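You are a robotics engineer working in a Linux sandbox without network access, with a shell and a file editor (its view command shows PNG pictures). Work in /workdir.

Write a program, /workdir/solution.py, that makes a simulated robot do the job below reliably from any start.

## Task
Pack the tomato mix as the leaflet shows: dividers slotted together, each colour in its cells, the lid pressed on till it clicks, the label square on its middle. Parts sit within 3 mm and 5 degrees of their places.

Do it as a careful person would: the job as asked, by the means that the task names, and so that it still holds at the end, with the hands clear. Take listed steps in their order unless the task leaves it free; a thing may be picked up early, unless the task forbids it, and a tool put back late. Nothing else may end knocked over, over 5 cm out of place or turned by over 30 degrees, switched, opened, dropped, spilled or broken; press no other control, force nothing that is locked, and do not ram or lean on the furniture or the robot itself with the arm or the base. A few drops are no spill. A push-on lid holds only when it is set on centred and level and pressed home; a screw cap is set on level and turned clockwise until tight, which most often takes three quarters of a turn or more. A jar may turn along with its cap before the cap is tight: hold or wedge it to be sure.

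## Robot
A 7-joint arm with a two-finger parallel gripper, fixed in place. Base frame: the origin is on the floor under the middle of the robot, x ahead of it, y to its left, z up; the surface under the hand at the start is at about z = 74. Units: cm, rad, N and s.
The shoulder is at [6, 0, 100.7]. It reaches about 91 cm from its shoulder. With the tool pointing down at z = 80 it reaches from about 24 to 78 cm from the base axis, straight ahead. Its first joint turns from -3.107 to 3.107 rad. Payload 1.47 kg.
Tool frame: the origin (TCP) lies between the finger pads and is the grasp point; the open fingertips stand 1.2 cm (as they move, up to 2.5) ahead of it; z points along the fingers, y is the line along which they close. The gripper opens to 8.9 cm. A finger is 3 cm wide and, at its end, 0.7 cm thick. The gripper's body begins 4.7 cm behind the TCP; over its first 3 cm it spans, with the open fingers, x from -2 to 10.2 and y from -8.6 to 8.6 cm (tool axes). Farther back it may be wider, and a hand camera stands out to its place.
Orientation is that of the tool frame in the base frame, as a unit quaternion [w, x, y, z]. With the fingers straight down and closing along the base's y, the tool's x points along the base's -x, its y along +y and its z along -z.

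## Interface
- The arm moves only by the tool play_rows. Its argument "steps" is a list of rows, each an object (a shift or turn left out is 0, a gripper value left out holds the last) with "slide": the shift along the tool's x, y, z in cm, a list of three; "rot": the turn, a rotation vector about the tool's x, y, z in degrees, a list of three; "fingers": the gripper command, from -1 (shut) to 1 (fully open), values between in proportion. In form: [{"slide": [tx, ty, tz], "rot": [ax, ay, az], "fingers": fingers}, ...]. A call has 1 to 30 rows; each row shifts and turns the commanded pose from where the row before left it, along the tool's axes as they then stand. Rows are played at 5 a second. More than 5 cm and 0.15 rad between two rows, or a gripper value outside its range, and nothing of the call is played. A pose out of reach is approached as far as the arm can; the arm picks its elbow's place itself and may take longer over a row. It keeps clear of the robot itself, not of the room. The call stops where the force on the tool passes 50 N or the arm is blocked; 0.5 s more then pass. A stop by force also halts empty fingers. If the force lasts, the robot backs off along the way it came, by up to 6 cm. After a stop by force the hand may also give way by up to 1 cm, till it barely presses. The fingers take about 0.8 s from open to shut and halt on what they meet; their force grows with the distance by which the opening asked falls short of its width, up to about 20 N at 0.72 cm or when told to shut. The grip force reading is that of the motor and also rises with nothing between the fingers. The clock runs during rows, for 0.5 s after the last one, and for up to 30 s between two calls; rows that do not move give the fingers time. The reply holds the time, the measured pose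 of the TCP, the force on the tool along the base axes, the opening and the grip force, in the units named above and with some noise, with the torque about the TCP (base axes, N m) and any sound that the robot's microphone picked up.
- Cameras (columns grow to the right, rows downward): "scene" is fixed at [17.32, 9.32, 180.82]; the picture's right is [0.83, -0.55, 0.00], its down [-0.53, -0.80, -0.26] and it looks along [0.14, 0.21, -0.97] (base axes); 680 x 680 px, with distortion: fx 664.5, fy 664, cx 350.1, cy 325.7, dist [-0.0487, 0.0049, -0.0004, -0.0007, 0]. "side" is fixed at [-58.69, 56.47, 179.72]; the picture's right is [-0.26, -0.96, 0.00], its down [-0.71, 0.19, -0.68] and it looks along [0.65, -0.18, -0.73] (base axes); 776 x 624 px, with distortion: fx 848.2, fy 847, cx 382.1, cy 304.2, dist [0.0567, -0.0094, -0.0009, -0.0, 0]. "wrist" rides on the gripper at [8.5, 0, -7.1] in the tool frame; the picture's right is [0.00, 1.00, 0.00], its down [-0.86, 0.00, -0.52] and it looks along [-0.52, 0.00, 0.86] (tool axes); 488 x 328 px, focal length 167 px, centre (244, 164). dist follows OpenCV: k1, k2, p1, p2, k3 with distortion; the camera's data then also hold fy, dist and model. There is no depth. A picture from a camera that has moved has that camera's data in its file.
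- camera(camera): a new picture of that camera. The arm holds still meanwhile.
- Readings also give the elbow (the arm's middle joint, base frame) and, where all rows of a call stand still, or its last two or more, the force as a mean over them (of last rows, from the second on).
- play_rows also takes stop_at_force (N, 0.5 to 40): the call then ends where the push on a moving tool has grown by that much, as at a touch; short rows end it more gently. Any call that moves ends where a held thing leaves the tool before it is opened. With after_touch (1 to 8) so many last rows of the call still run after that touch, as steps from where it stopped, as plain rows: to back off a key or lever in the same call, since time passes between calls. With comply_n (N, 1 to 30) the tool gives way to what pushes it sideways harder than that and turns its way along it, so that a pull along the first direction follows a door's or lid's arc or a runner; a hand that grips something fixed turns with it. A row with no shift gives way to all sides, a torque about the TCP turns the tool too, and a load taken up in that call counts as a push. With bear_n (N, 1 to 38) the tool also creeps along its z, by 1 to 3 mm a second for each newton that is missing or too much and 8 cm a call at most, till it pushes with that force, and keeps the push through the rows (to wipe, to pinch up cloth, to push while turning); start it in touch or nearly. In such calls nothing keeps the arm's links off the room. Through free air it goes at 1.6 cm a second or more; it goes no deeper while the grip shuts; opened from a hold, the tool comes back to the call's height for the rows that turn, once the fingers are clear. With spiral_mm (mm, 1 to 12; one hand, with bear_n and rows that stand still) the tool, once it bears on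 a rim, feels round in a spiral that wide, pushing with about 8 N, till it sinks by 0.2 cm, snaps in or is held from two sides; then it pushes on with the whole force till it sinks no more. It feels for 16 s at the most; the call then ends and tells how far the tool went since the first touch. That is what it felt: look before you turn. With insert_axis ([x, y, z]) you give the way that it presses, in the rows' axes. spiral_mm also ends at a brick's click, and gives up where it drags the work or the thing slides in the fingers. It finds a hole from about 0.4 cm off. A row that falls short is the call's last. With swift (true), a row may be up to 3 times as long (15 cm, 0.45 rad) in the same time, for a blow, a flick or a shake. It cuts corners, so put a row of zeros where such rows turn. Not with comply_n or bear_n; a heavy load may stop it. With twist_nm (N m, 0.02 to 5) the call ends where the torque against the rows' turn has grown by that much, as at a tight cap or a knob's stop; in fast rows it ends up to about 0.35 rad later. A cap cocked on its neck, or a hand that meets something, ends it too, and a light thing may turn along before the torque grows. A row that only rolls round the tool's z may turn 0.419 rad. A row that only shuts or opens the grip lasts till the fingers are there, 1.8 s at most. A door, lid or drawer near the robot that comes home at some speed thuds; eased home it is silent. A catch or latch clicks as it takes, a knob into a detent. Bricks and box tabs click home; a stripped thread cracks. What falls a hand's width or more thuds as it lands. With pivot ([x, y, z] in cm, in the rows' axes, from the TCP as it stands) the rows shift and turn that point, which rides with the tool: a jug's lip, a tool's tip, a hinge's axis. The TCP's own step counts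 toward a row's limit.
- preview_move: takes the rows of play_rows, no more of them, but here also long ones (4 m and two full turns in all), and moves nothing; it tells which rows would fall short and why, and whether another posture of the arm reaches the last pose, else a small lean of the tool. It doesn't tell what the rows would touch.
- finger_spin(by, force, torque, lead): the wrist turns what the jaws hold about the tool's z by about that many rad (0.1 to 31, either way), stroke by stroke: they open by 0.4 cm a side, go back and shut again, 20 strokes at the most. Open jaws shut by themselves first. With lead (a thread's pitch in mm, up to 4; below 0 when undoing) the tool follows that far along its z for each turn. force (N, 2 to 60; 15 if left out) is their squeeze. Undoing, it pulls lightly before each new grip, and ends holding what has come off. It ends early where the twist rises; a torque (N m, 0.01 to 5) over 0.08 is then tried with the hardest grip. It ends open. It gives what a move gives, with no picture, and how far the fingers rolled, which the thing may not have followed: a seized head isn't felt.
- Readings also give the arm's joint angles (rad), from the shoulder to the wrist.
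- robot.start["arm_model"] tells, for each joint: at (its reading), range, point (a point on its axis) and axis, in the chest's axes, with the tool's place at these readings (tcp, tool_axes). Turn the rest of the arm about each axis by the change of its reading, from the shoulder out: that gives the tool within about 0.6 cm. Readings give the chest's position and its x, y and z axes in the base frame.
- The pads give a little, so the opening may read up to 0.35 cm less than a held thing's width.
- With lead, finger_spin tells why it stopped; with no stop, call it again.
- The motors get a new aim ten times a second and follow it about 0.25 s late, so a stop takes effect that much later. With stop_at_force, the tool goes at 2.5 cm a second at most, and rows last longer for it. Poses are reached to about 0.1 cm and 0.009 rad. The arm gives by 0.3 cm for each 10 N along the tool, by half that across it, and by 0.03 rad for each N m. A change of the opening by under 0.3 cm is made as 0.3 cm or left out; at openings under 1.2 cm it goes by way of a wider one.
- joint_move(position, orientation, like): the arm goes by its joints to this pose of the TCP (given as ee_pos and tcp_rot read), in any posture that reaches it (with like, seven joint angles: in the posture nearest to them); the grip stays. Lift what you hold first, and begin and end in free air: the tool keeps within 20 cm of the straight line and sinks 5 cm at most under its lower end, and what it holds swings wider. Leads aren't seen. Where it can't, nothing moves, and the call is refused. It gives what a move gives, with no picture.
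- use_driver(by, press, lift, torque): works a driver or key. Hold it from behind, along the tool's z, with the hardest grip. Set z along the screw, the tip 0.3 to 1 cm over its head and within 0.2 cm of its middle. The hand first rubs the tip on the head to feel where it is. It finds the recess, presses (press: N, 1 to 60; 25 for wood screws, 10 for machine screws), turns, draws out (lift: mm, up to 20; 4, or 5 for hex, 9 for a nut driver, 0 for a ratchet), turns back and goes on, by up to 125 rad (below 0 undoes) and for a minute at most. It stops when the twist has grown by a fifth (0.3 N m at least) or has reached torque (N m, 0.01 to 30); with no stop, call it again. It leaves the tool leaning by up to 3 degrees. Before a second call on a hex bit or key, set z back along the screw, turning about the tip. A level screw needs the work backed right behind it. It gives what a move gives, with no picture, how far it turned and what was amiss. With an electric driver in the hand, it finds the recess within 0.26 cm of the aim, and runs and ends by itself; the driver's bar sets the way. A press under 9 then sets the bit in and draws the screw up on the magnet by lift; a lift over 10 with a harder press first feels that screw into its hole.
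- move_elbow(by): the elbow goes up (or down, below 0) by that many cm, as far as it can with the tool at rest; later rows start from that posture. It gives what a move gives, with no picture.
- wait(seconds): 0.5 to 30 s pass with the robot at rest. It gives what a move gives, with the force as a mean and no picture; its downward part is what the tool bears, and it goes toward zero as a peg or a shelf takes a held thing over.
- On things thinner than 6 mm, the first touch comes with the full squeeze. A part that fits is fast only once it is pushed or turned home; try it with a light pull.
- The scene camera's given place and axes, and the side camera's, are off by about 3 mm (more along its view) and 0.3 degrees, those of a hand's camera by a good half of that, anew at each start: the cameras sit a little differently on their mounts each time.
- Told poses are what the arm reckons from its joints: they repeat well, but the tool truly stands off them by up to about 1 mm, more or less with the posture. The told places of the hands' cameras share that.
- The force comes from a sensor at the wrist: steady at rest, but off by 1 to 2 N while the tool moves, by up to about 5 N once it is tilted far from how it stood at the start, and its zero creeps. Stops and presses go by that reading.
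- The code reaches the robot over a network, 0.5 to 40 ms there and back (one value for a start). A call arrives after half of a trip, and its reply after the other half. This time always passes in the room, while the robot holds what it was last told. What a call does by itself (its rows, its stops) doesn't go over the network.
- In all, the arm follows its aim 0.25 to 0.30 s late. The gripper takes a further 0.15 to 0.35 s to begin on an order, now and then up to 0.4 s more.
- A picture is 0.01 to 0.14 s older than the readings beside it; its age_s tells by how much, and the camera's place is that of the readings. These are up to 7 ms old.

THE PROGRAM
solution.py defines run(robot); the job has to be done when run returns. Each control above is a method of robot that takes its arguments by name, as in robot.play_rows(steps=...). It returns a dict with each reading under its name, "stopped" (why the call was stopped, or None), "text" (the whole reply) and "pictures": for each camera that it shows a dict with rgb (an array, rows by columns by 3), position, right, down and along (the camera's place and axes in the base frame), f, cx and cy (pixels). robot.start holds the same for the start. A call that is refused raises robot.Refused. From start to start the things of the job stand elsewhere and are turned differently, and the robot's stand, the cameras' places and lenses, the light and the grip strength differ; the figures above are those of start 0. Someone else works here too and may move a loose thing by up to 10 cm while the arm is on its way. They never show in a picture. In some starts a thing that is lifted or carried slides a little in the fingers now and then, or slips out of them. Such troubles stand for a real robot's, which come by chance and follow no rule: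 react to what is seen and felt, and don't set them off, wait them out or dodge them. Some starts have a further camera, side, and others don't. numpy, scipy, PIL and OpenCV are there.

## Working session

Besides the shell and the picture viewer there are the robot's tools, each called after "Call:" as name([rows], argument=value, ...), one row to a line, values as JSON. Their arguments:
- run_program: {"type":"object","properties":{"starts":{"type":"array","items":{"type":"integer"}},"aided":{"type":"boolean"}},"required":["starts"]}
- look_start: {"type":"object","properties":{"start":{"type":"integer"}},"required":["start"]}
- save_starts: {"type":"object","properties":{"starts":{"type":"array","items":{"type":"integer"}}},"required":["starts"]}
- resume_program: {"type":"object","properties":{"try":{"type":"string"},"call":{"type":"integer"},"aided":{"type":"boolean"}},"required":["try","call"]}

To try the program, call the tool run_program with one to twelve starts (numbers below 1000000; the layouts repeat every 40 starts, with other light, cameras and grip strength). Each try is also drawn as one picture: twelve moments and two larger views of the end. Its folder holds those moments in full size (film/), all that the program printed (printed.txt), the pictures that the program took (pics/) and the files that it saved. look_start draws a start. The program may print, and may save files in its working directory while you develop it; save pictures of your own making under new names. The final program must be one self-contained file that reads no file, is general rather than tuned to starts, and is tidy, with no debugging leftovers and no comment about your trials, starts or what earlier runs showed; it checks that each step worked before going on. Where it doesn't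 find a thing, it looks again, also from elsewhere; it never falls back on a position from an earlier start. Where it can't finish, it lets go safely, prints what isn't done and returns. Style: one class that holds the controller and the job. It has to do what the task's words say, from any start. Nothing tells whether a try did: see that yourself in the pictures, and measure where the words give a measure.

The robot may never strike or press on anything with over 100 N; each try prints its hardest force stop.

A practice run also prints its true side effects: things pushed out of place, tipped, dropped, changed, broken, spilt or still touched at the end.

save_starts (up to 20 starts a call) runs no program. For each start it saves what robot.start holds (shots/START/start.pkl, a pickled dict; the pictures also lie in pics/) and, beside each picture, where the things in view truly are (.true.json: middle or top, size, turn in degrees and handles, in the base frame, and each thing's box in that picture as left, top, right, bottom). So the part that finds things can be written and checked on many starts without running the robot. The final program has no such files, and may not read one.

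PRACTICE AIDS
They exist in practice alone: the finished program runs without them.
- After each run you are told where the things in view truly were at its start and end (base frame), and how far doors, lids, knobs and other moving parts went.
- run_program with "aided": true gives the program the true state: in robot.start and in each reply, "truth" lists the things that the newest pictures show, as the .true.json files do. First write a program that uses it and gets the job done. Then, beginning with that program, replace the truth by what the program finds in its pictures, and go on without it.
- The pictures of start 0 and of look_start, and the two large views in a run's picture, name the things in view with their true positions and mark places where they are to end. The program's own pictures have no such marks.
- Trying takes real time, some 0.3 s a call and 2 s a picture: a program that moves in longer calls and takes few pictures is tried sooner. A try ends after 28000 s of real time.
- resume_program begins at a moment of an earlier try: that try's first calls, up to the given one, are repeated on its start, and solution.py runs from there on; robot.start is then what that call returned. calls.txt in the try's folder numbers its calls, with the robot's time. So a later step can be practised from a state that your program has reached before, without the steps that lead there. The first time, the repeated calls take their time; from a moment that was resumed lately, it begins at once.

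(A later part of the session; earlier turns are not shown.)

```bash
cd /workdir; ls; cat mk.sh out.sh; cat src/a_head.py src/b_motion.py
```

```text
__pycache__
base.py
data
explore.py
geo.py
iktest.py
last.sh
lastl.sh
mk.sh
off.py
out.sh
pics
runs
shots
show.py
sl.py
solution.py
src
start0
t1.py
t2.py
t3.py
t4.py
t5.py
t6.py
t7.py
t8.py
t9.py
tab.py
tile.py
tr.py
v
cd /workdir; cat src/a_head.py src/b_motion.py src/c_eyes.py src/d_job.py src/e_${1:-dev}.py > solution.py; [ "${1:-dev}" = dev ] && cat src/exp.py >> solution.py; python3 -m py_compile solution.py; wc -l solution.py
for d in $(ls -d /workdir/runs/${1:-$(ls /workdir/runs | tail -1 | cut -c1-3)}*); do echo "## $(basename $d)"; grep -v '^ *$' $d/printed.txt | sed 's/set_divider touch/T/g; s/close_punnet touch/T/g; s/held corr/c/g; s/ tilt 0//g; s/ z76.6 y[-0-9]* t[0-9]*//g; s/ z76.5 y0 t0//; s/  */ /g' | cut -c1-300; done
"""Packs the tomato mix: dividers, tomatoes, lid and label. Units: cm, rad, N."""
from functools import partial
from itertools import product
from types import SimpleNamespace

import cv2
import numpy as np
from scipy.optimize import minimize
from scipy.spatial.transform import Rotation

UP = np.array([0.0, 0.0, 1.0])
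QUARTER = np.pi / 2

# The robot.
OPEN = 8.9                   # widest opening of the jaws
TIP = 2.48                   # from the TCP to the ends of the shut fingers
TIP_HALF = 1.2               # half the width of a fingertip
MAST = np.array([-10.3, 17.0])

# Heights of the table and of what stands on it.
TABLE = 74.0
RIM = TABLE + 4.6            # the punnet's rim
RACKED = TABLE + 3.6         # top edge of a divider in the rack
SEATED = TABLE + 4.0         # top edge of a divider in the punnet
IN_TRAY = TABLE + 2.0        # middle of a tomato in the tray
IN_CELL = TABLE + 2.6        # middle of a tomato in its cell
CLOSED = TABLE + 6.0         # top of the lid once it has clicked
DISPENSED = TABLE + 7.05     # the label on its dispenser
CLEAR = TABLE + 12.0         # the TCP travels at least this high

# Sizes of the parts.
PUNNET = (19.8, 10.0, 4.0)
LID = (20.5, 10.8, 2.1)
SKIRT = 0.35                 # height of the lid's outer wall
BOSS = 5.2                   # width of the lid's raised middle
LONG, SHORT, DIVIDER_HEIGHT = 19.0, 9.3, 3.0
PITCH = 4.8                  # from cell to cell
TOMATO = 1.7                 # radius
HINGE = 0.7                  # from the label's middle to where its held part bends
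DOTS = 1.12                  # from the label's middle to its row of dots

# The leaflet's plan as the robot sees it: for each column from left to right, front and back.
PLAN = (('red', 'green'), ('yellow', 'orange'), ('green', 'red'), ('orange', 'yellow'))


def unit(heading):
    return np.array([np.cos(heading), np.sin(heading), 0.0])


def heading_of(vector):
    return np.arctan2(vector[1], vector[0])


def wrap(angle, period=2 * np.pi):
    return (angle + period / 2) % period - period / 2


def turn(vector):
    return cv2.Rodrigues(np.asarray(vector, float))[0]


def turn_of(matrix):
    return Rotation.from_matrix(matrix).as_rotvec()


def at_height(point, z):
    return np.array([point[0], point[1], z], float)


def apart(a, b):
    """The level distance between two points."""
    return np.hypot(a[0] - b[0], a[1] - b[1])


def corners(xs, ys, zs):
    return np.array(list(product(xs, ys, zs)), float)


def hand(heading, lean=(0.0, 0.0)):
    """Tool axes: fingers down, camera toward heading, then tipped toward the level vector lean."""
    x = unit(heading)
    return turn([lean[1], -lean[0], 0]) @ np.column_stack([x, np.cross(-UP, x), -UP])


def unhand(R):
    """The heading and lean from which hand() makes these tool axes."""
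    level = np.hypot(R[0, 2], R[1, 2])
    lean = R[:2, 2] * np.arctan2(level, -R[2, 2]) / max(level, 1e-9)
    return heading_of(turn([-lean[1], lean[0], 0]) @ R[:, 0]), lean


def sideways(heading, pitch):
    """Tool axes: fingers toward heading and dipped by pitch, one above the other."""
    return hand(heading + QUARTER, unit(heading) * (QUARTER - pitch))


class Packer:
    """The controller and the job. A step that goes wrong raises RuntimeError and is tried again."""

    def __init__(self, robot):
        self.robot = robot
        start = robot.start
        self.sounds = ''
        self.read(start)
        self.aim = (self.p, self.R)

        model, chest = start['arm_model'], np.array(start['chest position'])
        self.rest = np.array(model['at'])
        self.limits = np.array(model['range']) + [0.1, -0.1]
        self.joint_points = np.array(model['point']) + chest
        self.joint_axes = np.array(model['axis']) / np.linalg.norm(model['axis'], axis=1)[:, None]
        self.rest_pose = (np.array(model['tcp']) + chest,
                          Rotation.from_matrix(np.transpose(model['tool_axes'])).as_matrix())
        self.shoulder = self.joint_points[1]

        wrist, scene = start['pictures']['wrist'], start['pictures']['scene']
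        self.mount = self.R.T @ (wrist['position'] - self.p)
        self.mount_axes = np.array([wrist['right'], wrist['down'], wrist['along']]) @ self.R
        self.mount_error = np.zeros(6)
        eye, sight = np.array(scene['position']), np.array(scene['along'])
        self.centre = eye + sight * (TABLE - eye[2]) / sight[2]
        self.gains = {}          # each camera's white balance
        self.overview = None     # the last picture of the whole table
        self.punnet = None       # (x, y, heading) of the punnet's rim
        self.grip = None         # the tool's pose in the frame of the held part
        self.taken_at = None     # the tool's pose when it took that part

    # ---------------------------------------------------------------- the arm's geometry

    def forward(self, q):
        """The tool's place and axes, and the joints' points and axes, at joint angles q."""
        R, t, points, axes = np.eye(3), np.zeros(3), [], []
        for point, axis, angle in zip(self.joint_points, self.joint_axes, q - self.rest):
            points.append(R @ point + t)
            axes.append(R @ axis)
            step = turn(axis * angle)
            t, R = t + R @ (point - step @ point), R @ step
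        return R @ self.rest_pose[0] + t, R @ self.rest_pose[1], np.array(points), np.array(axes)

    def inverse(self, p, R, seed=None):
        """Joint angles near seed (elbow up if left out) that reach the pose, or None."""
        if seed is None:
            seed = [self.azimuth(p), 0.3, 0, 1.5, 0, 1.2, wrap(self.azimuth(p) - unhand(R)[0])]
        q = np.array(seed, float)
        for k in range(80):
            now, axes_now, points, axes = self.forward(q)
            miss = np.r_[(p - now) / 30, cv2.Rodrigues(R @ axes_now.T)[0].ravel()]
            jacobian = np.vstack([np.cross(axes, now - points).T / 30, axes.T])
            solver = jacobian.T @ np.linalg.inv(jacobian @ jacobian.T + 1e-3 * np.eye(6))
            change = solver @ miss
            if k < 50:
                change += (np.eye(7) - solver @ jacobian)[:, 2] * (seed[2] - q[2]) / 2
            size = np.abs(change).max()
            q = np.clip(q + change * 0.3 / max(size, 0.3), *self.limits.T)
            if size < 1e-4:
                break
        return q if np.linalg.norm(miss) < 2e-3 else None

    def azimuth(self, point):
        return heading_of(point - self.shoulder)

    def easy(self, point, heading):
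        """Of heading and its opposite, the one that twists the wrist less at point."""
        return self.azimuth(point) + wrap(heading - self.azimuth(point), np.pi)

    def reaches(self, p, R, margin=0.8):
        return self.inverse(p + margin * unit(self.azimuth(p)), R) is not None

    def pointing_at(self, point, back, heading, way=None):
        """The most upright pose in reach that has point on the tool's axis, back cm ahead of the TCP.
        Where the tool has to lean, it leans toward way, or else away from the robot."""
        way = unit(self.azimuth(point) if way is None else way)
        for lean in np.radians([0, 5, 10, 15, 20, 30, 40, 50]):
            R = hand(heading, way * lean)
            p = point - R[:, 2] * back
            if self.reaches(p + UP * 4, R):
                return p, R
        raise RuntimeError('it is out of reach')

    @staticmethod
    def tip(width):
        """How far the fingertips stand ahead of the TCP at an opening."""
        return np.interp(width, [3.6, 4.5, 5.3, 6.7, OPEN], [TIP, 2.37, 2.28, 1.97, 1.28])

    # ---------------------------------------------------------------- moving

    def read(self, reply):
        """Keeps a reply's readings and tells whether its move ended at a touch."""
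        self.p = np.array(reply['ee_pos'], float)
        self.R = Rotation.from_quat(np.roll(reply['tcp_rot'], -1)).as_matrix()
        self.q = np.array(reply['joint angles'])
        self.opening = reply['opening']
        self.sounds += str(reply.get('heard') or '')
        stopped = reply.get('stopped')
        if not stopped or 'changed by as much' in stopped:
            return bool(stopped)
        self.aim = (self.p, self.R)
        if 'left the tool' in stopped:
            self.grip = None
            raise RuntimeError('it slipped out of the fingers')
        raise RuntimeError(f'the arm stopped: {stopped}')

    def line(self, start, end, step):
        """Poses from start to end, a row apart. Wide turns go the way that spares the wrist."""
        (p0, R0), (p1, R1) = start, end
        twist = turn_of(R0.T @ R1)
        if np.linalg.norm(twist) < 1.0:
            n = int(max(np.linalg.norm(p1 - p0) / step, np.linalg.norm(twist) / min(0.14, step / 10))) + 1
            return [(p0 + (p1 - p0) * t, R0 @ turn(twist * t)) for t in np.arange(1, n + 1) / n]
        (h0, lean0), (h1, lean1) = unhand(R0), unhand(R1)
        a0 = self.azimuth(p0)
        a1 = a0 + wrap(self.azimuth(p1) - a0)
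        h0, h1 = a0 + wrap(h0 - a0), a1 + wrap(h1 - a1)
        n = int(max(np.linalg.norm(p1 - p0) / step, np.hypot(h1 - h0, apart(lean1, lean0)) / 0.13)) + 1
        return [(p0 + (p1 - p0) * t, hand(h0 + (h1 - h0) * t, lean0 + (lean1 - lean0) * t))
                for t in np.arange(1, n + 1) / n]

    def go(self, *way, step=4.0, width=None, touch=None):
        """Moves through points or poses, step cm a row at most.
        With touch (N), tells whether a contact ended the move."""
        poses = [self.aim]
        for goal in way:
            poses += self.line(poses[-1], goal if isinstance(goal, tuple) else (goal, poses[-1][1]), step)
        rows = [{'slide': (Ra.T @ (pb - pa)).tolist(), 'rot': np.degrees(turn_of(Ra.T @ Rb)).tolist()}
                for (pa, Ra), (pb, Rb) in zip(poses, poses[1:])]
        if width is not None:
            rows[0]['fingers'] = self.fingers(width)
        guard = {'stop_at_force': touch} if touch else {}
        for k in range(0, len(rows), 30):
            if self.read(self.robot.play_rows(steps=rows[k:k + 30], **guard)):
                start, course = poses[0][0], poses[-1][0] - poses[0][0]
                self.aim = (start + course * ((self.p - start) @ course) / (course @ course), poses[-1][1])
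                return True
        self.aim = poses[-1]
        if not touch and np.linalg.norm(self.p - self.aim[0]) > 1.5:
            self.aim = (self.p, self.R)
            raise RuntimeError('the arm fell short of its aim')
        return False

    def rise(self, by, **how):
        self.go(self.aim[0] + UP * by, **how)

    def lower(self, z, force=4.0, step=0.2):
        """Lowers the TCP to z, or till it is stopped twice at one height; tells whether it was."""
        last = np.inf
        for _ in range(8):
            if self.aim[0][2] < z + 0.05 or not self.go(at_height(self.aim[0], z), step=step, touch=force):
                return False
            if last - self.p[2] < 0.12:
                break
            last = self.p[2]
        return True

    def travel(self, p, R, height=CLEAR, **how):
        """Up, across at no less than height, and down to the pose."""
        way = [at_height(self.aim[0], height)] if self.aim[0][2] < height - 0.1 else []
        if p[2] < height - 0.1:
            way.append((at_height(p, height), R))
        self.go(*way, (p, R), **how)

    def swing(self, p, R, q=None):
        """Goes to a pose by the joints, well above everything on the table."""
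        if self.aim[0][2] < CLEAR + 4:
            self.go(at_height(self.aim[0], CLEAR + 4.5) - 2 * unit(self.azimuth(self.aim[0])))
        q = self.inverse(p, R) if q is None else q
        if q is None:
            raise RuntimeError('it is out of reach')
        quaternion = np.roll(Rotation.from_matrix(R).as_quat(), 1)
        self.read(self.robot.joint_move(position=p.tolist(), orientation=quaternion.tolist(), like=q.tolist()))
        self.aim = (p, R)

    @staticmethod
    def fingers(width):
        return float(np.clip(2 * width / OPEN - 1, -1, 1))

    def jaws(self, width):
        self.read(self.robot.play_rows(steps=[{'fingers': self.fingers(width)}]))
        return self.opening

    # ---------------------------------------------------------------- holding a part

    def hold(self, place, heading):
        """Notes that the held part is now at place with that heading."""
        back = turn(-UP * heading)
        self.grip = (back @ (self.aim[0] - place), back @ self.aim[1])

    def held(self):
        """The held part's place and heading."""
        spin = self.aim[1] @ self.grip[1].T
        return self.aim[0] - spin @ self.grip[0], heading_of(spin[:, 0])

    def carrying(self, place, heading):
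        """The tool's pose that puts the held part at place with that heading."""
        spin = turn(UP * heading)
        return place + spin @ self.grip[0], spin @ self.grip[1]

    def pinch(self, p, R, width, squeeze, holds):
        """Comes down on a part with the jaws at width and closes them to squeeze.
        They must then read an opening within the range holds."""
        self.go((p + UP * 3.5, R), width=width)
        self.jaws(width)
        if self.lower(p[2], step=0.5) and self.p[2] > p[2] + 0.4:
            raise RuntimeError('the fingers met something on the way down')
        if not holds[0] < self.jaws(squeeze) < holds[1]:
            self.jaws(width)
            raise RuntimeError('the fingers missed it')
        self.taken_at = (p, R, width)

    def release(self, width):
        self.grip = None
        self.jaws(width)

    def let_go(self):
        """Sets what is held back where it was taken, and leaves the hand clear and open."""
        if self.grip is not None:
            p, R, width = self.taken_at
            self.travel(p + UP * 4, R, step=2.0)
            self.lower(p[2], step=0.4)
            self.release(width)
        self.go(at_height(self.aim[0], max(self.aim[0][2], CLEAR)))
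        self.jaws(OPEN)
```

```bash
cd /workdir; cat src/c_eyes.py
```

```text
    # ---------------------------------------------------------------- pictures

    def prepare(self, shot, camera, width):
        """A picture in units of the table's brightness, with its corrected camera."""
        origin = np.array(shot['position'], float)
        axes = np.array([shot['right'], shot['down'], shot['along']], float)
        pic = SimpleNamespace(
            rgb=shot['rgb'].astype(np.float32), origin=origin, axes=axes,
            focal=np.array([shot['f'], shot.get('fy', shot['f'])]),
            middle=np.array([shot['cx'], shot['cy']]), dist=shot.get('dist'),
            free=np.ones(shot['rgb'].shape[:2], np.uint8))
        if camera == 'wrist':
            pic.R = axes.T @ self.mount_axes
            pic.p = origin - pic.R @ self.mount
            pic.origin = origin + pic.R @ self.mount_error[:3]
            pic.axes = axes @ pic.R @ turn(-self.mount_error[3:]) @ pic.R.T
            self.mask_fingers(pic, width)
        if camera not in self.gains:
            self.gains[camera] = self.table_colour(pic)
        pic.rgb /= self.gains[camera]
        return pic

    def blank(self, pic, vertices):
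        """Takes a convex body out of the picture's plain view."""
        cv2.fillConvexPoly(pic.free, cv2.convexHull(np.int32(np.round(self.project(pic, vertices)))), 0)

    def mask_fingers(self, pic, width):
        tip, half = self.tip(width), width / 2
        parts = [corners((-1.3, 1.3), (half - 0.1, half + 0.8), (tip - 2.2, tip + 0.1)),
                 corners((-1.5, 1.5), (half - 0.1, half + 1.4), (tip - 4.6, tip - 1.9)),
                 np.r_[corners((-1.9, 1.9), (half - 0.1, half + 1.9), (tip - 3.9,)),
                       corners((-1.9, 1.9), (0.4, half + 5.5), (-5.5,))]]
        for part, side in product(parts, (1, -1)):
            self.blank(pic, pic.p + (part * [1, side, 1]) @ pic.R.T)
        pic.free[int(self.project(pic, pic.p + pic.R @ [3.0, 0, -4.7])[0, 1]):] = 0

    def table_colour(self, pic):
        """The bare table, which is a slightly bluish grey, sets the white balance."""
        rgb, seen = self.ortho(pic, at_height(self.centre, TABLE), 0.0, (30, 30), 0.5)
        pixels = rgb[seen]
        level = pixels.mean(1)
        low, high = np.percentile(level, (15, 45))
        return np.float32(np.median(pixels[(level >= low) & (level <= high)], 0) / [0.95, 1.0, 1.04])

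    @staticmethod
    def project(pic, points):
        local = (np.reshape(points, (-1, 3)) - pic.origin) @ pic.axes.T
        xy = local[:, :2] / np.maximum(local[:, 2:], 0.1)
        if pic.dist is not None:
            k1, k2, p1, p2, k3 = pic.dist
            x, y = np.clip(xy, -1.5, 1.5).T
            rr = x * x + y * y
            radial = 1 + rr * (k1 + rr * (k2 + rr * k3))
            xy = np.column_stack([x * radial + 2 * p1 * x * y + p2 * (rr + 2 * x * x),
                                  y * radial + 2 * p2 * x * y + p1 * (rr + 2 * y * y)])
        return xy * pic.focal + pic.middle

    @staticmethod
    def sample(pic, uv):
        """Colours at a grid of pixel places, and which of them are in plain view."""
        uv = np.float32(uv)
        return (cv2.remap(pic.rgb, uv, None, cv2.INTER_LINEAR, borderMode=cv2.BORDER_REPLICATE),
                cv2.remap(pic.free, uv, None, cv2.INTER_NEAREST) > 0)

    def ortho(self, pic, centre, heading, half, res):
        """The level plane round centre as seen from above; its columns run along heading."""
        u, v = (np.arange(-round(h / res), round(h / res) + 1) * res for h in half)
        points = centre + u[None, :, None] * unit(heading) + v[:, None, None] * unit(heading + QUARTER)
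        return self.sample(pic, self.project(pic, points).reshape(len(v), len(u), 2))

    def sweep(self, pic, centre, radius, margin, res, headings, features, score):
        """The best (score, place, heading) of a pattern within radius of centre."""
        layers = np.float32(features(*self.ortho(pic, centre, 0.0, (radius + margin,) * 2, res)))
        n = len(layers) // 2
        rows, cols = np.mgrid[-n:n + 1, -n:n + 1]
        outside = np.hypot(rows, cols) * res > radius
        best = (-np.inf, centre, 0.0)
        for heading in headings:
            matrix = cv2.getRotationMatrix2D((n, n), np.degrees(heading), 1)
            turned = cv2.warpAffine(layers, matrix, (2 * n + 1,) * 2)

            def box(layer, du, dv, u=0.0, v=0.0):
                size = tuple(2 * int(d / res / 2) + 1 for d in (du, dv))
                return np.roll(cv2.blur(layer, size), (-round(v / res), -round(u / res)), (0, 1))

            scores = score(turned, box)
            scores[outside] = -np.inf
            i, j = np.unravel_index(np.argmax(scores), scores.shape)
            if scores[i, j] > best[0]:
                shift = (j - n) * unit(heading) + (i - n) * unit(heading + QUARTER)
                best = (scores[i, j], centre + shift * res, heading)
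        return best

    def fit_outline(self, pics, shape, x, spread, channel, contrast, use=None):
        """Fits the outline of the convex body shape(x, pic) to the edges at which channel rises
        toward its inside. Returns x and the share of the outline that was found."""
        start = x = np.array(x, float)
        spread = np.array(spread, float)
        share = 0.0
        for reach in (6, 3, 2):
            marks = [self.edge_marks(pic, shape(x, pic), channel, reach, use) for pic in pics]
            weight = np.concatenate([np.clip(m.strength / contrast, 0, 1) ** 2 for m in marks])
            if len(weight) < 8:
                return x, 0.0

            def misses(x):
                return np.concatenate([
                    np.sum((self.project(pic, m.mix @ shape(x, pic)) - m.found) * m.normal, 1)
                    for pic, m in zip(pics, marks)])

            for scale in (reach / 2, reach / 3, reach / 4, reach / 4):
                miss = misses(x)
                slope = np.column_stack([(misses(x + d) - miss) / 0.01 for d in np.diag(spread * 0.01)])
                w = weight / (1 + (miss / scale) ** 2) ** 2
                step = np.linalg.solve(slope.T @ (slope * w[:, None]) + np.eye(len(x)),
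                                       slope.T @ (w * miss) + (x - start) / spread)
                x = x - step * spread
            share = np.mean((np.abs(misses(x)) < 1.0) & (weight > 0.25))
        return x, share

    def edge_marks(self, pic, vertices, channel, reach, use):
        """Points along a convex body's outline, each with the nearest edge across it."""
        uv = self.project(pic, vertices)
        hull = cv2.convexHull(np.float32(uv), returnPoints=False).ravel()
        mix, normal = [np.zeros((0, len(uv)))], [np.zeros((0, 2))]
        for a, b in zip(hull, np.roll(hull, -1)):
            along = uv[b] - uv[a]
            length = np.linalg.norm(along)
            if length < 1 or (use is not None and not (use[a] and use[b])):
                continue
            count = int(np.clip(length / 3, 1, 80))
            t = (np.arange(count) + 0.5) / count
            mix.append(np.outer(1 - t, np.eye(len(uv))[a]) + np.outer(t, np.eye(len(uv))[b]))
            across = np.array([-along[1], along[0]]) / length
            normal.append(np.tile(across * np.sign(across @ (uv.mean(0) - uv[a])), (count, 1)))
        mix, normal = np.concatenate(mix), np.concatenate(normal)
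        if not len(mix):
            return SimpleNamespace(mix=mix, normal=normal, found=normal, strength=np.zeros(0))
        steps = np.arange(-reach - 1.5, reach + 1.6, 0.5)
        points = self.project(pic, mix @ vertices)
        grid = points[:, None] + normal[:, None] * steps[:, None]
        views = [self.sample(pic, grid + k * normal[:, None, ::-1] * [1, -1]) for k in (-1, 0, 1)]
        profile = channel(np.mean([rgb for rgb, _ in views], 0))
        rise, steps = profile[:, 4:] - profile[:, :-4], steps[2:-2]
        k = 1 + np.argmax((rise * np.exp(-0.5 * (steps / reach) ** 2))[:, 1:-1], 1)
        before, peak, after = (rise[np.arange(len(k)), k + d] for d in (-1, 0, 1))
        fine = np.clip((after - before) / np.maximum(2 * (2 * peak - before - after), 1e-6), -1, 1)
        found = points + normal * (steps[k] + 0.5 * fine)[:, None]
        seen = views[1][1].all(1)
        return SimpleNamespace(mix=mix[seen], normal=normal[seen], found=found[seen], strength=peak[seen])

    # ---------------------------------------------------------------- finding the parts

    @staticmethod
    def blue(rgb):
        return rgb[..., 2] - rgb[..., 0]

    @staticmethod
    def tint(rgb):
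        """Red against blue whatever the shade: above 0 for card, below 0 for the punnet."""
        return (rgb[..., 0] - rgb[..., 2]) / (rgb[..., 0] + rgb[..., 2] + 0.1)

    @staticmethod
    def placed(vertices, x, z):
        return vertices @ turn(UP * x[2]).T + [x[0], x[1], z]

    def spot_punnet(self, pic, near, radius):
        def features(rgb, seen):
            return np.dstack([(self.tint(rgb) < -0.2) & seen, (rgb.min(2) > 1.3) & seen])

        def score(layers, box):
            blue, white = cv2.split(layers)
            ring = (box(white, 24, 14) * 336 - box(white, 20, 10) * 200) / 136
            return 2 * box(blue, 20, 10) - box(blue, 24, 14) * 1.68 + 0.5 * box(blue, 18, 8) + 0.5 * ring

        value, place, heading = self.sweep(pic, at_height(near, RIM - 1.5), radius, 13, 0.4,
                                           np.radians(np.arange(0, 180, 5)), features, score)
        return (at_height(place, RIM), heading) if value > 0.8 else None

    def fit_punnet(self, pics, guess, calibrate=False):
        """The rim's (x, y, heading); with calibrate also the wrist camera's error on its mount."""
        body = corners((-PUNNET[0] / 2, PUNNET[0] / 2), (-PUNNET[1] / 2, PUNNET[1] / 2), (0, -PUNNET[2]))

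        def shape(x, pic):
            vertices = self.placed(body, x, RIM)
            if calibrate:
                local = (vertices - pic.origin) @ pic.R - x[3:6]
                vertices = pic.origin + local @ turn(x[6:]) @ pic.R.T
            return vertices

        extra = ([0.17] * 3 + [0.003] * 3) * calibrate
        return self.fit_outline(pics, shape, [*guess] + [0] * len(extra), [1, 1, 0.1] + extra,
                                self.blue, 0.3, body[:, 2] == 0)

    def spot_divider(self, pic, near, radius, length, z, headings=None):
        """Place and heading of the bright top edge of a divider of that length at height z."""
        def features(rgb, seen):
            card = (rgb[..., 1] > 0.55 * rgb[..., 0]) & (self.tint(rgb) < 0.45)
            return np.clip(-self.blue(rgb), 0, 0.6) * np.where(card, 1, 0.3) * seen

        def score(warm, box):
            thirds = [box(warm, length / 3, 0.3, u=k * length / 3) for k in (-1, 0, 1)]
            flanks = np.maximum(box(warm, length, 0.5, v=1.6), box(warm, length, 0.5, v=-1.6))
            beside = (box(warm, length, 0.2, v=0.6) + box(warm, length, 0.2, v=-0.6)) / 2
            beyond = sum(box(warm, 2, 0.3, u=k * (length / 2 + 1.2)) for k in (-1, 1))
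            return (np.mean(thirds, 0) + np.min(thirds, 0)) / 2 - 0.6 * (flanks + beyond) - 0.3 * beside

        if headings is None:
            headings = np.radians(np.arange(0, 180, 2.5 if length == LONG else 4))
        value, place, heading = self.sweep(pic, at_height(near, z), radius, length / 2 + 2.5,
                                           0.15 if radius < 15 else 0.2, headings, features, score)
        return (place, heading) if value > 0.12 else None

    def fit_divider(self, pic, place, heading, length):
        """The exact middle and heading of a divider's top edge, seen from straight above it."""
        res = 0.04
        for half in (0.6, 0.35):
            rgb, seen = self.ortho(pic, place, heading, (length / 2 + 1.2, half), res)
            warm = np.clip(-self.blue(rgb), 0, None)
            v, u = ((np.arange(n) - n // 2) * res for n in warm.shape)
            ridge = np.clip(warm - 0.5 * warm.max(0), 0, None) + 1e-6
            good = (np.abs(u) < length / 2 - 0.6) & seen[np.abs(v) < 0.2].all(0) & (warm.max(0) > 0.25)
            if good.sum() * res < 0.7 * length:
                return None
            slope, offset = np.polyfit(u[good], (v @ ridge / ridge.sum(0))[good], 1)
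            place, heading = place + offset * unit(heading + QUARTER), heading + slope
        way = unit(heading) * np.sign(unit(heading) @ pic.R[:, 0])
        end = self.card_end(pic, place, way, length / 2, 1.2)
        return None if end is None else (place + way * (end - length / 2), heading)

    def card_end(self, pic, start, way, expected, reach):
        """How far from start along way the line of a divider ends in the picture."""
        s = expected + np.arange(-reach - 0.5, reach + 0.5, 0.02)
        side = np.cross(way, UP)
        points = start + s[None, :, None] * way + np.array([-0.05, 0, 0.05])[:, None, None] * side
        rgb, seen = self.sample(pic, self.project(pic, points).reshape(3, -1, 2))
        tint = np.clip(self.tint(rgb.mean(0)), 0, 0.25)
        drop = np.convolve(tint, np.r_[-np.ones(12), np.ones(12)] / 12, 'same')
        drop[:25] = drop[-25:] = 0
        k = int(np.argmax(drop))
        if drop[k] < 0.08 or not seen[1, k - 10:k + 10].all():
            return None
        near = np.clip(drop[k - 12:k + 13] - 0.6 * drop[k], 0, None)
        return float(s[k - 12:k + 13] @ near / near.sum()) - 0.04

    @staticmethod
    def colour_of(rgb):
        red, green, blue = rgb
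        hue = (green - blue) / max(red - blue, 0.05)
        return 'red' if hue < 0.16 else 'orange' if hue < 0.58 else 'yellow' if hue < 1.12 else 'green'

    def spot_tomatoes(self, pic, near, radius, z):
        """(place, colour) of each round, vivid thing of a tomato's size."""
        res = 0.15
        rgb, seen = self.ortho(pic, at_height(near, z), 0.0, (radius + 3,) * 2, res)
        top = rgb[..., :2].max(2)
        vivid = np.uint8((top - rgb[..., 2] > 0.45 * top) & (top - rgb[..., 2] > 0.4) & seen)
        outlines = cv2.findContours(vivid, cv2.RETR_EXTERNAL, cv2.CHAIN_APPROX_SIMPLE)[0]
        depth = cv2.distanceTransform(cv2.drawContours(vivid.copy(), outlines, -1, 1, -1), cv2.DIST_L2, 5) * res
        rows, cols = (np.mgrid[:len(top), :len(top)] - len(top) // 2) * res
        found = []
        while depth.max() > 1.2:
            k = np.unravel_index(np.argmax(cv2.blur(depth, (5, 5))), depth.shape)
            distance = np.hypot(rows - rows[k], cols - cols[k])
            core = (depth > depth[k] - 0.5) & (distance < 2)
            if depth[k] < 2.1 and vivid[(distance > 2.5) & (distance < 3)].mean() < 0.4:
                place = at_height(near, z) + [cols[core].mean(), rows[core].mean(), 0]
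                found.append((place, self.colour_of(np.median(rgb[(distance < 1.1) & (vivid > 0)], 0))))
            depth[distance < max(2.4, depth[k] + 1)] = 0
        return found

    def fit_tomato(self, pic, place, axes=None):
        """A tomato's exact middle: in a level plane, or along the given pair of directions."""
        axes = np.eye(3)[:2] if axes is None else np.array(axes)
        angles = np.arange(36) * np.pi / 18

        def shape(x, pic):
            middle = place + x[:2] @ axes
            sight = middle - pic.origin
            a = np.cross(sight, pic.axes[0])
            b = np.cross(sight, a)
            ring = np.outer(np.cos(angles), a / np.linalg.norm(a)) + np.outer(np.sin(angles), b / np.linalg.norm(b))
            return middle + ring * x[2] / np.sqrt(1 - x[2] ** 2 / (sight @ sight))

        def vivid(rgb):
            top = rgb[..., :2].max(-1)
            return (top - rgb[..., 2]) / (top + 0.6)

        x, share = self.fit_outline([pic], shape, [0, 0, TOMATO], [1, 1, 0.1], vivid, 0.12)
        return place + x[:2] @ axes if share > 0.5 else None

    def spot_lid(self, pic, near, radius, z):
        """The clear lid shows as a rectangle a little brighter than the table round it."""
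        def features(rgb, seen):
            level = np.log(np.clip(cv2.GaussianBlur(rgb.mean(2), (0, 0), 0.7), 0.3, 1.9))
            plain = seen & (np.abs(self.tint(cv2.blur(rgb, (3, 3)))) < 0.11)
            return np.dstack([level, plain, plain & (np.abs(level) < 0.35)])

        def score(layers, box):
            level, plain, table = cv2.split(layers)
            sides = []
            for axis, sign in product((0, 1), (1, -1)):
                def moved(layer, cm):
                    return np.roll(layer, -sign * round(cm / res), 1 - axis)
                step = np.clip(moved(level, -0.45) - moved(level, 0.45), -0.1, 0.15) / 0.15
                step *= moved(table, 0.9) * moved(plain, -0.6)
                size = (0.3, LID[1]) if axis == 0 else (LID[0], 0.3)
                sides.append(moved(box(step, *size), LID[axis] / 2))
            inside = box(np.float32(level > 0.55), 13, 5)
            return (np.mean(sides, 0) + np.sort(sides, 0)[:2].mean(0)) / 2 - 0.5 * inside

        res = 0.25
        value, place, heading = self.sweep(pic, at_height(near, z + 0.4), radius, 13, res,
                                           np.radians(np.arange(0, 180, 4)), features, score)
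        return (at_height(place, z), heading) if value > 0.45 else None

    def fit_lid(self, pic, place, heading, squeeze=1.0, least=0.6):
        """The exact middle of the lid's lower edge, which is level, and its heading.
        In the jaws the thin lid narrows to the share squeeze of its width."""
        body = corners((-LID[0] / 2, LID[0] / 2), squeeze * np.array([-LID[1], LID[1]]) / 2, (0, SKIRT))
        x, share = self.fit_outline(
            [pic], lambda x, _: self.placed(body, x, place[2]), [*place[:2], heading], [1, 1, 0.1],
            lambda rgb: np.log(np.clip(rgb.mean(-1), 0.3, 1.45)), 0.1)
        return (at_height(x, place[2]), x[2]) if share > least else None

    @staticmethod
    def label_print(res):
        """The label's dotted blue band and the white next to it, with the band's middle at v = 0."""
        v, u = np.mgrid[-round(1.0 / res):round(1.0 / res) + 1, -round(2.9 / res):round(2.9 / res) + 1] * res
        rgb = np.zeros(u.shape + (3,), np.float32) + np.float32([0.7, 1.1, 1.7])
        rgb[v > 0.82] = 2.6
        dots = (2.5, 0.6, 0.6), (2.8, 2.3, 0.6), (2.8, 1.4, 0.6), (1.6, 2.2, 0.7)
        for k, colour in enumerate(dots):
            rgb[np.hypot(u - 1.32 * (k - 1.5), v) < 0.55] = colour
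        return cv2.GaussianBlur(rgb, (0, 0), max(0.08 / res, 0.6))

    def spot_label(self, pic, near, radius, z, headings):
        """The label's middle and the heading of its long side, by the row of coloured dots."""
        res = 0.2
        pattern = self.label_print(res)

        def score(rgb, _):
            rows, cols = (n // 2 for n in pattern.shape[:2])
            return np.pad(cv2.matchTemplate(rgb, pattern, cv2.TM_CCOEFF_NORMED), ((rows,), (cols,)))

        value, dots, heading = self.sweep(pic, at_height(near, z), radius + 1.2, 3.5, res, headings,
                                          lambda rgb, seen: rgb * seen[..., None], score)
        return (dots + DOTS * unit(heading + QUARTER), heading) if value > 0.6 else None

    def fit_label(self, pic, place, heading):
        """The label's exact middle and heading: where its print matches the picture best."""
        res = 0.05
        pattern = self.label_print(res)
        half = [(n // 2) * res for n in pattern.shape[1::-1]]

        def misfit(x):
            angle = heading + x[2] / 3
            rgb, seen = self.ortho(pic, place + [x[0], x[1], 0] - DOTS * unit(angle + QUARTER), angle, half, res)
            if seen.mean() < 0.3:
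                return 1.0
            a, b = (c[seen] - c[seen].mean(0) for c in (rgb, pattern))
            return -np.sum(a * b) / np.sqrt(np.sum(a * a) * np.sum(b * b) + 1e-9)

        simplex = np.r_[np.zeros((1, 3)), 0.12 * np.eye(3)]
        best = minimize(misfit, np.zeros(3), method='Nelder-Mead',
                        options={'initial_simplex': simplex, 'xatol': 0.004, 'fatol': 1e-4})
        return (place + [best.x[0], best.x[1], 0], heading + best.x[2] / 3) if best.fun < -0.75 else None
```

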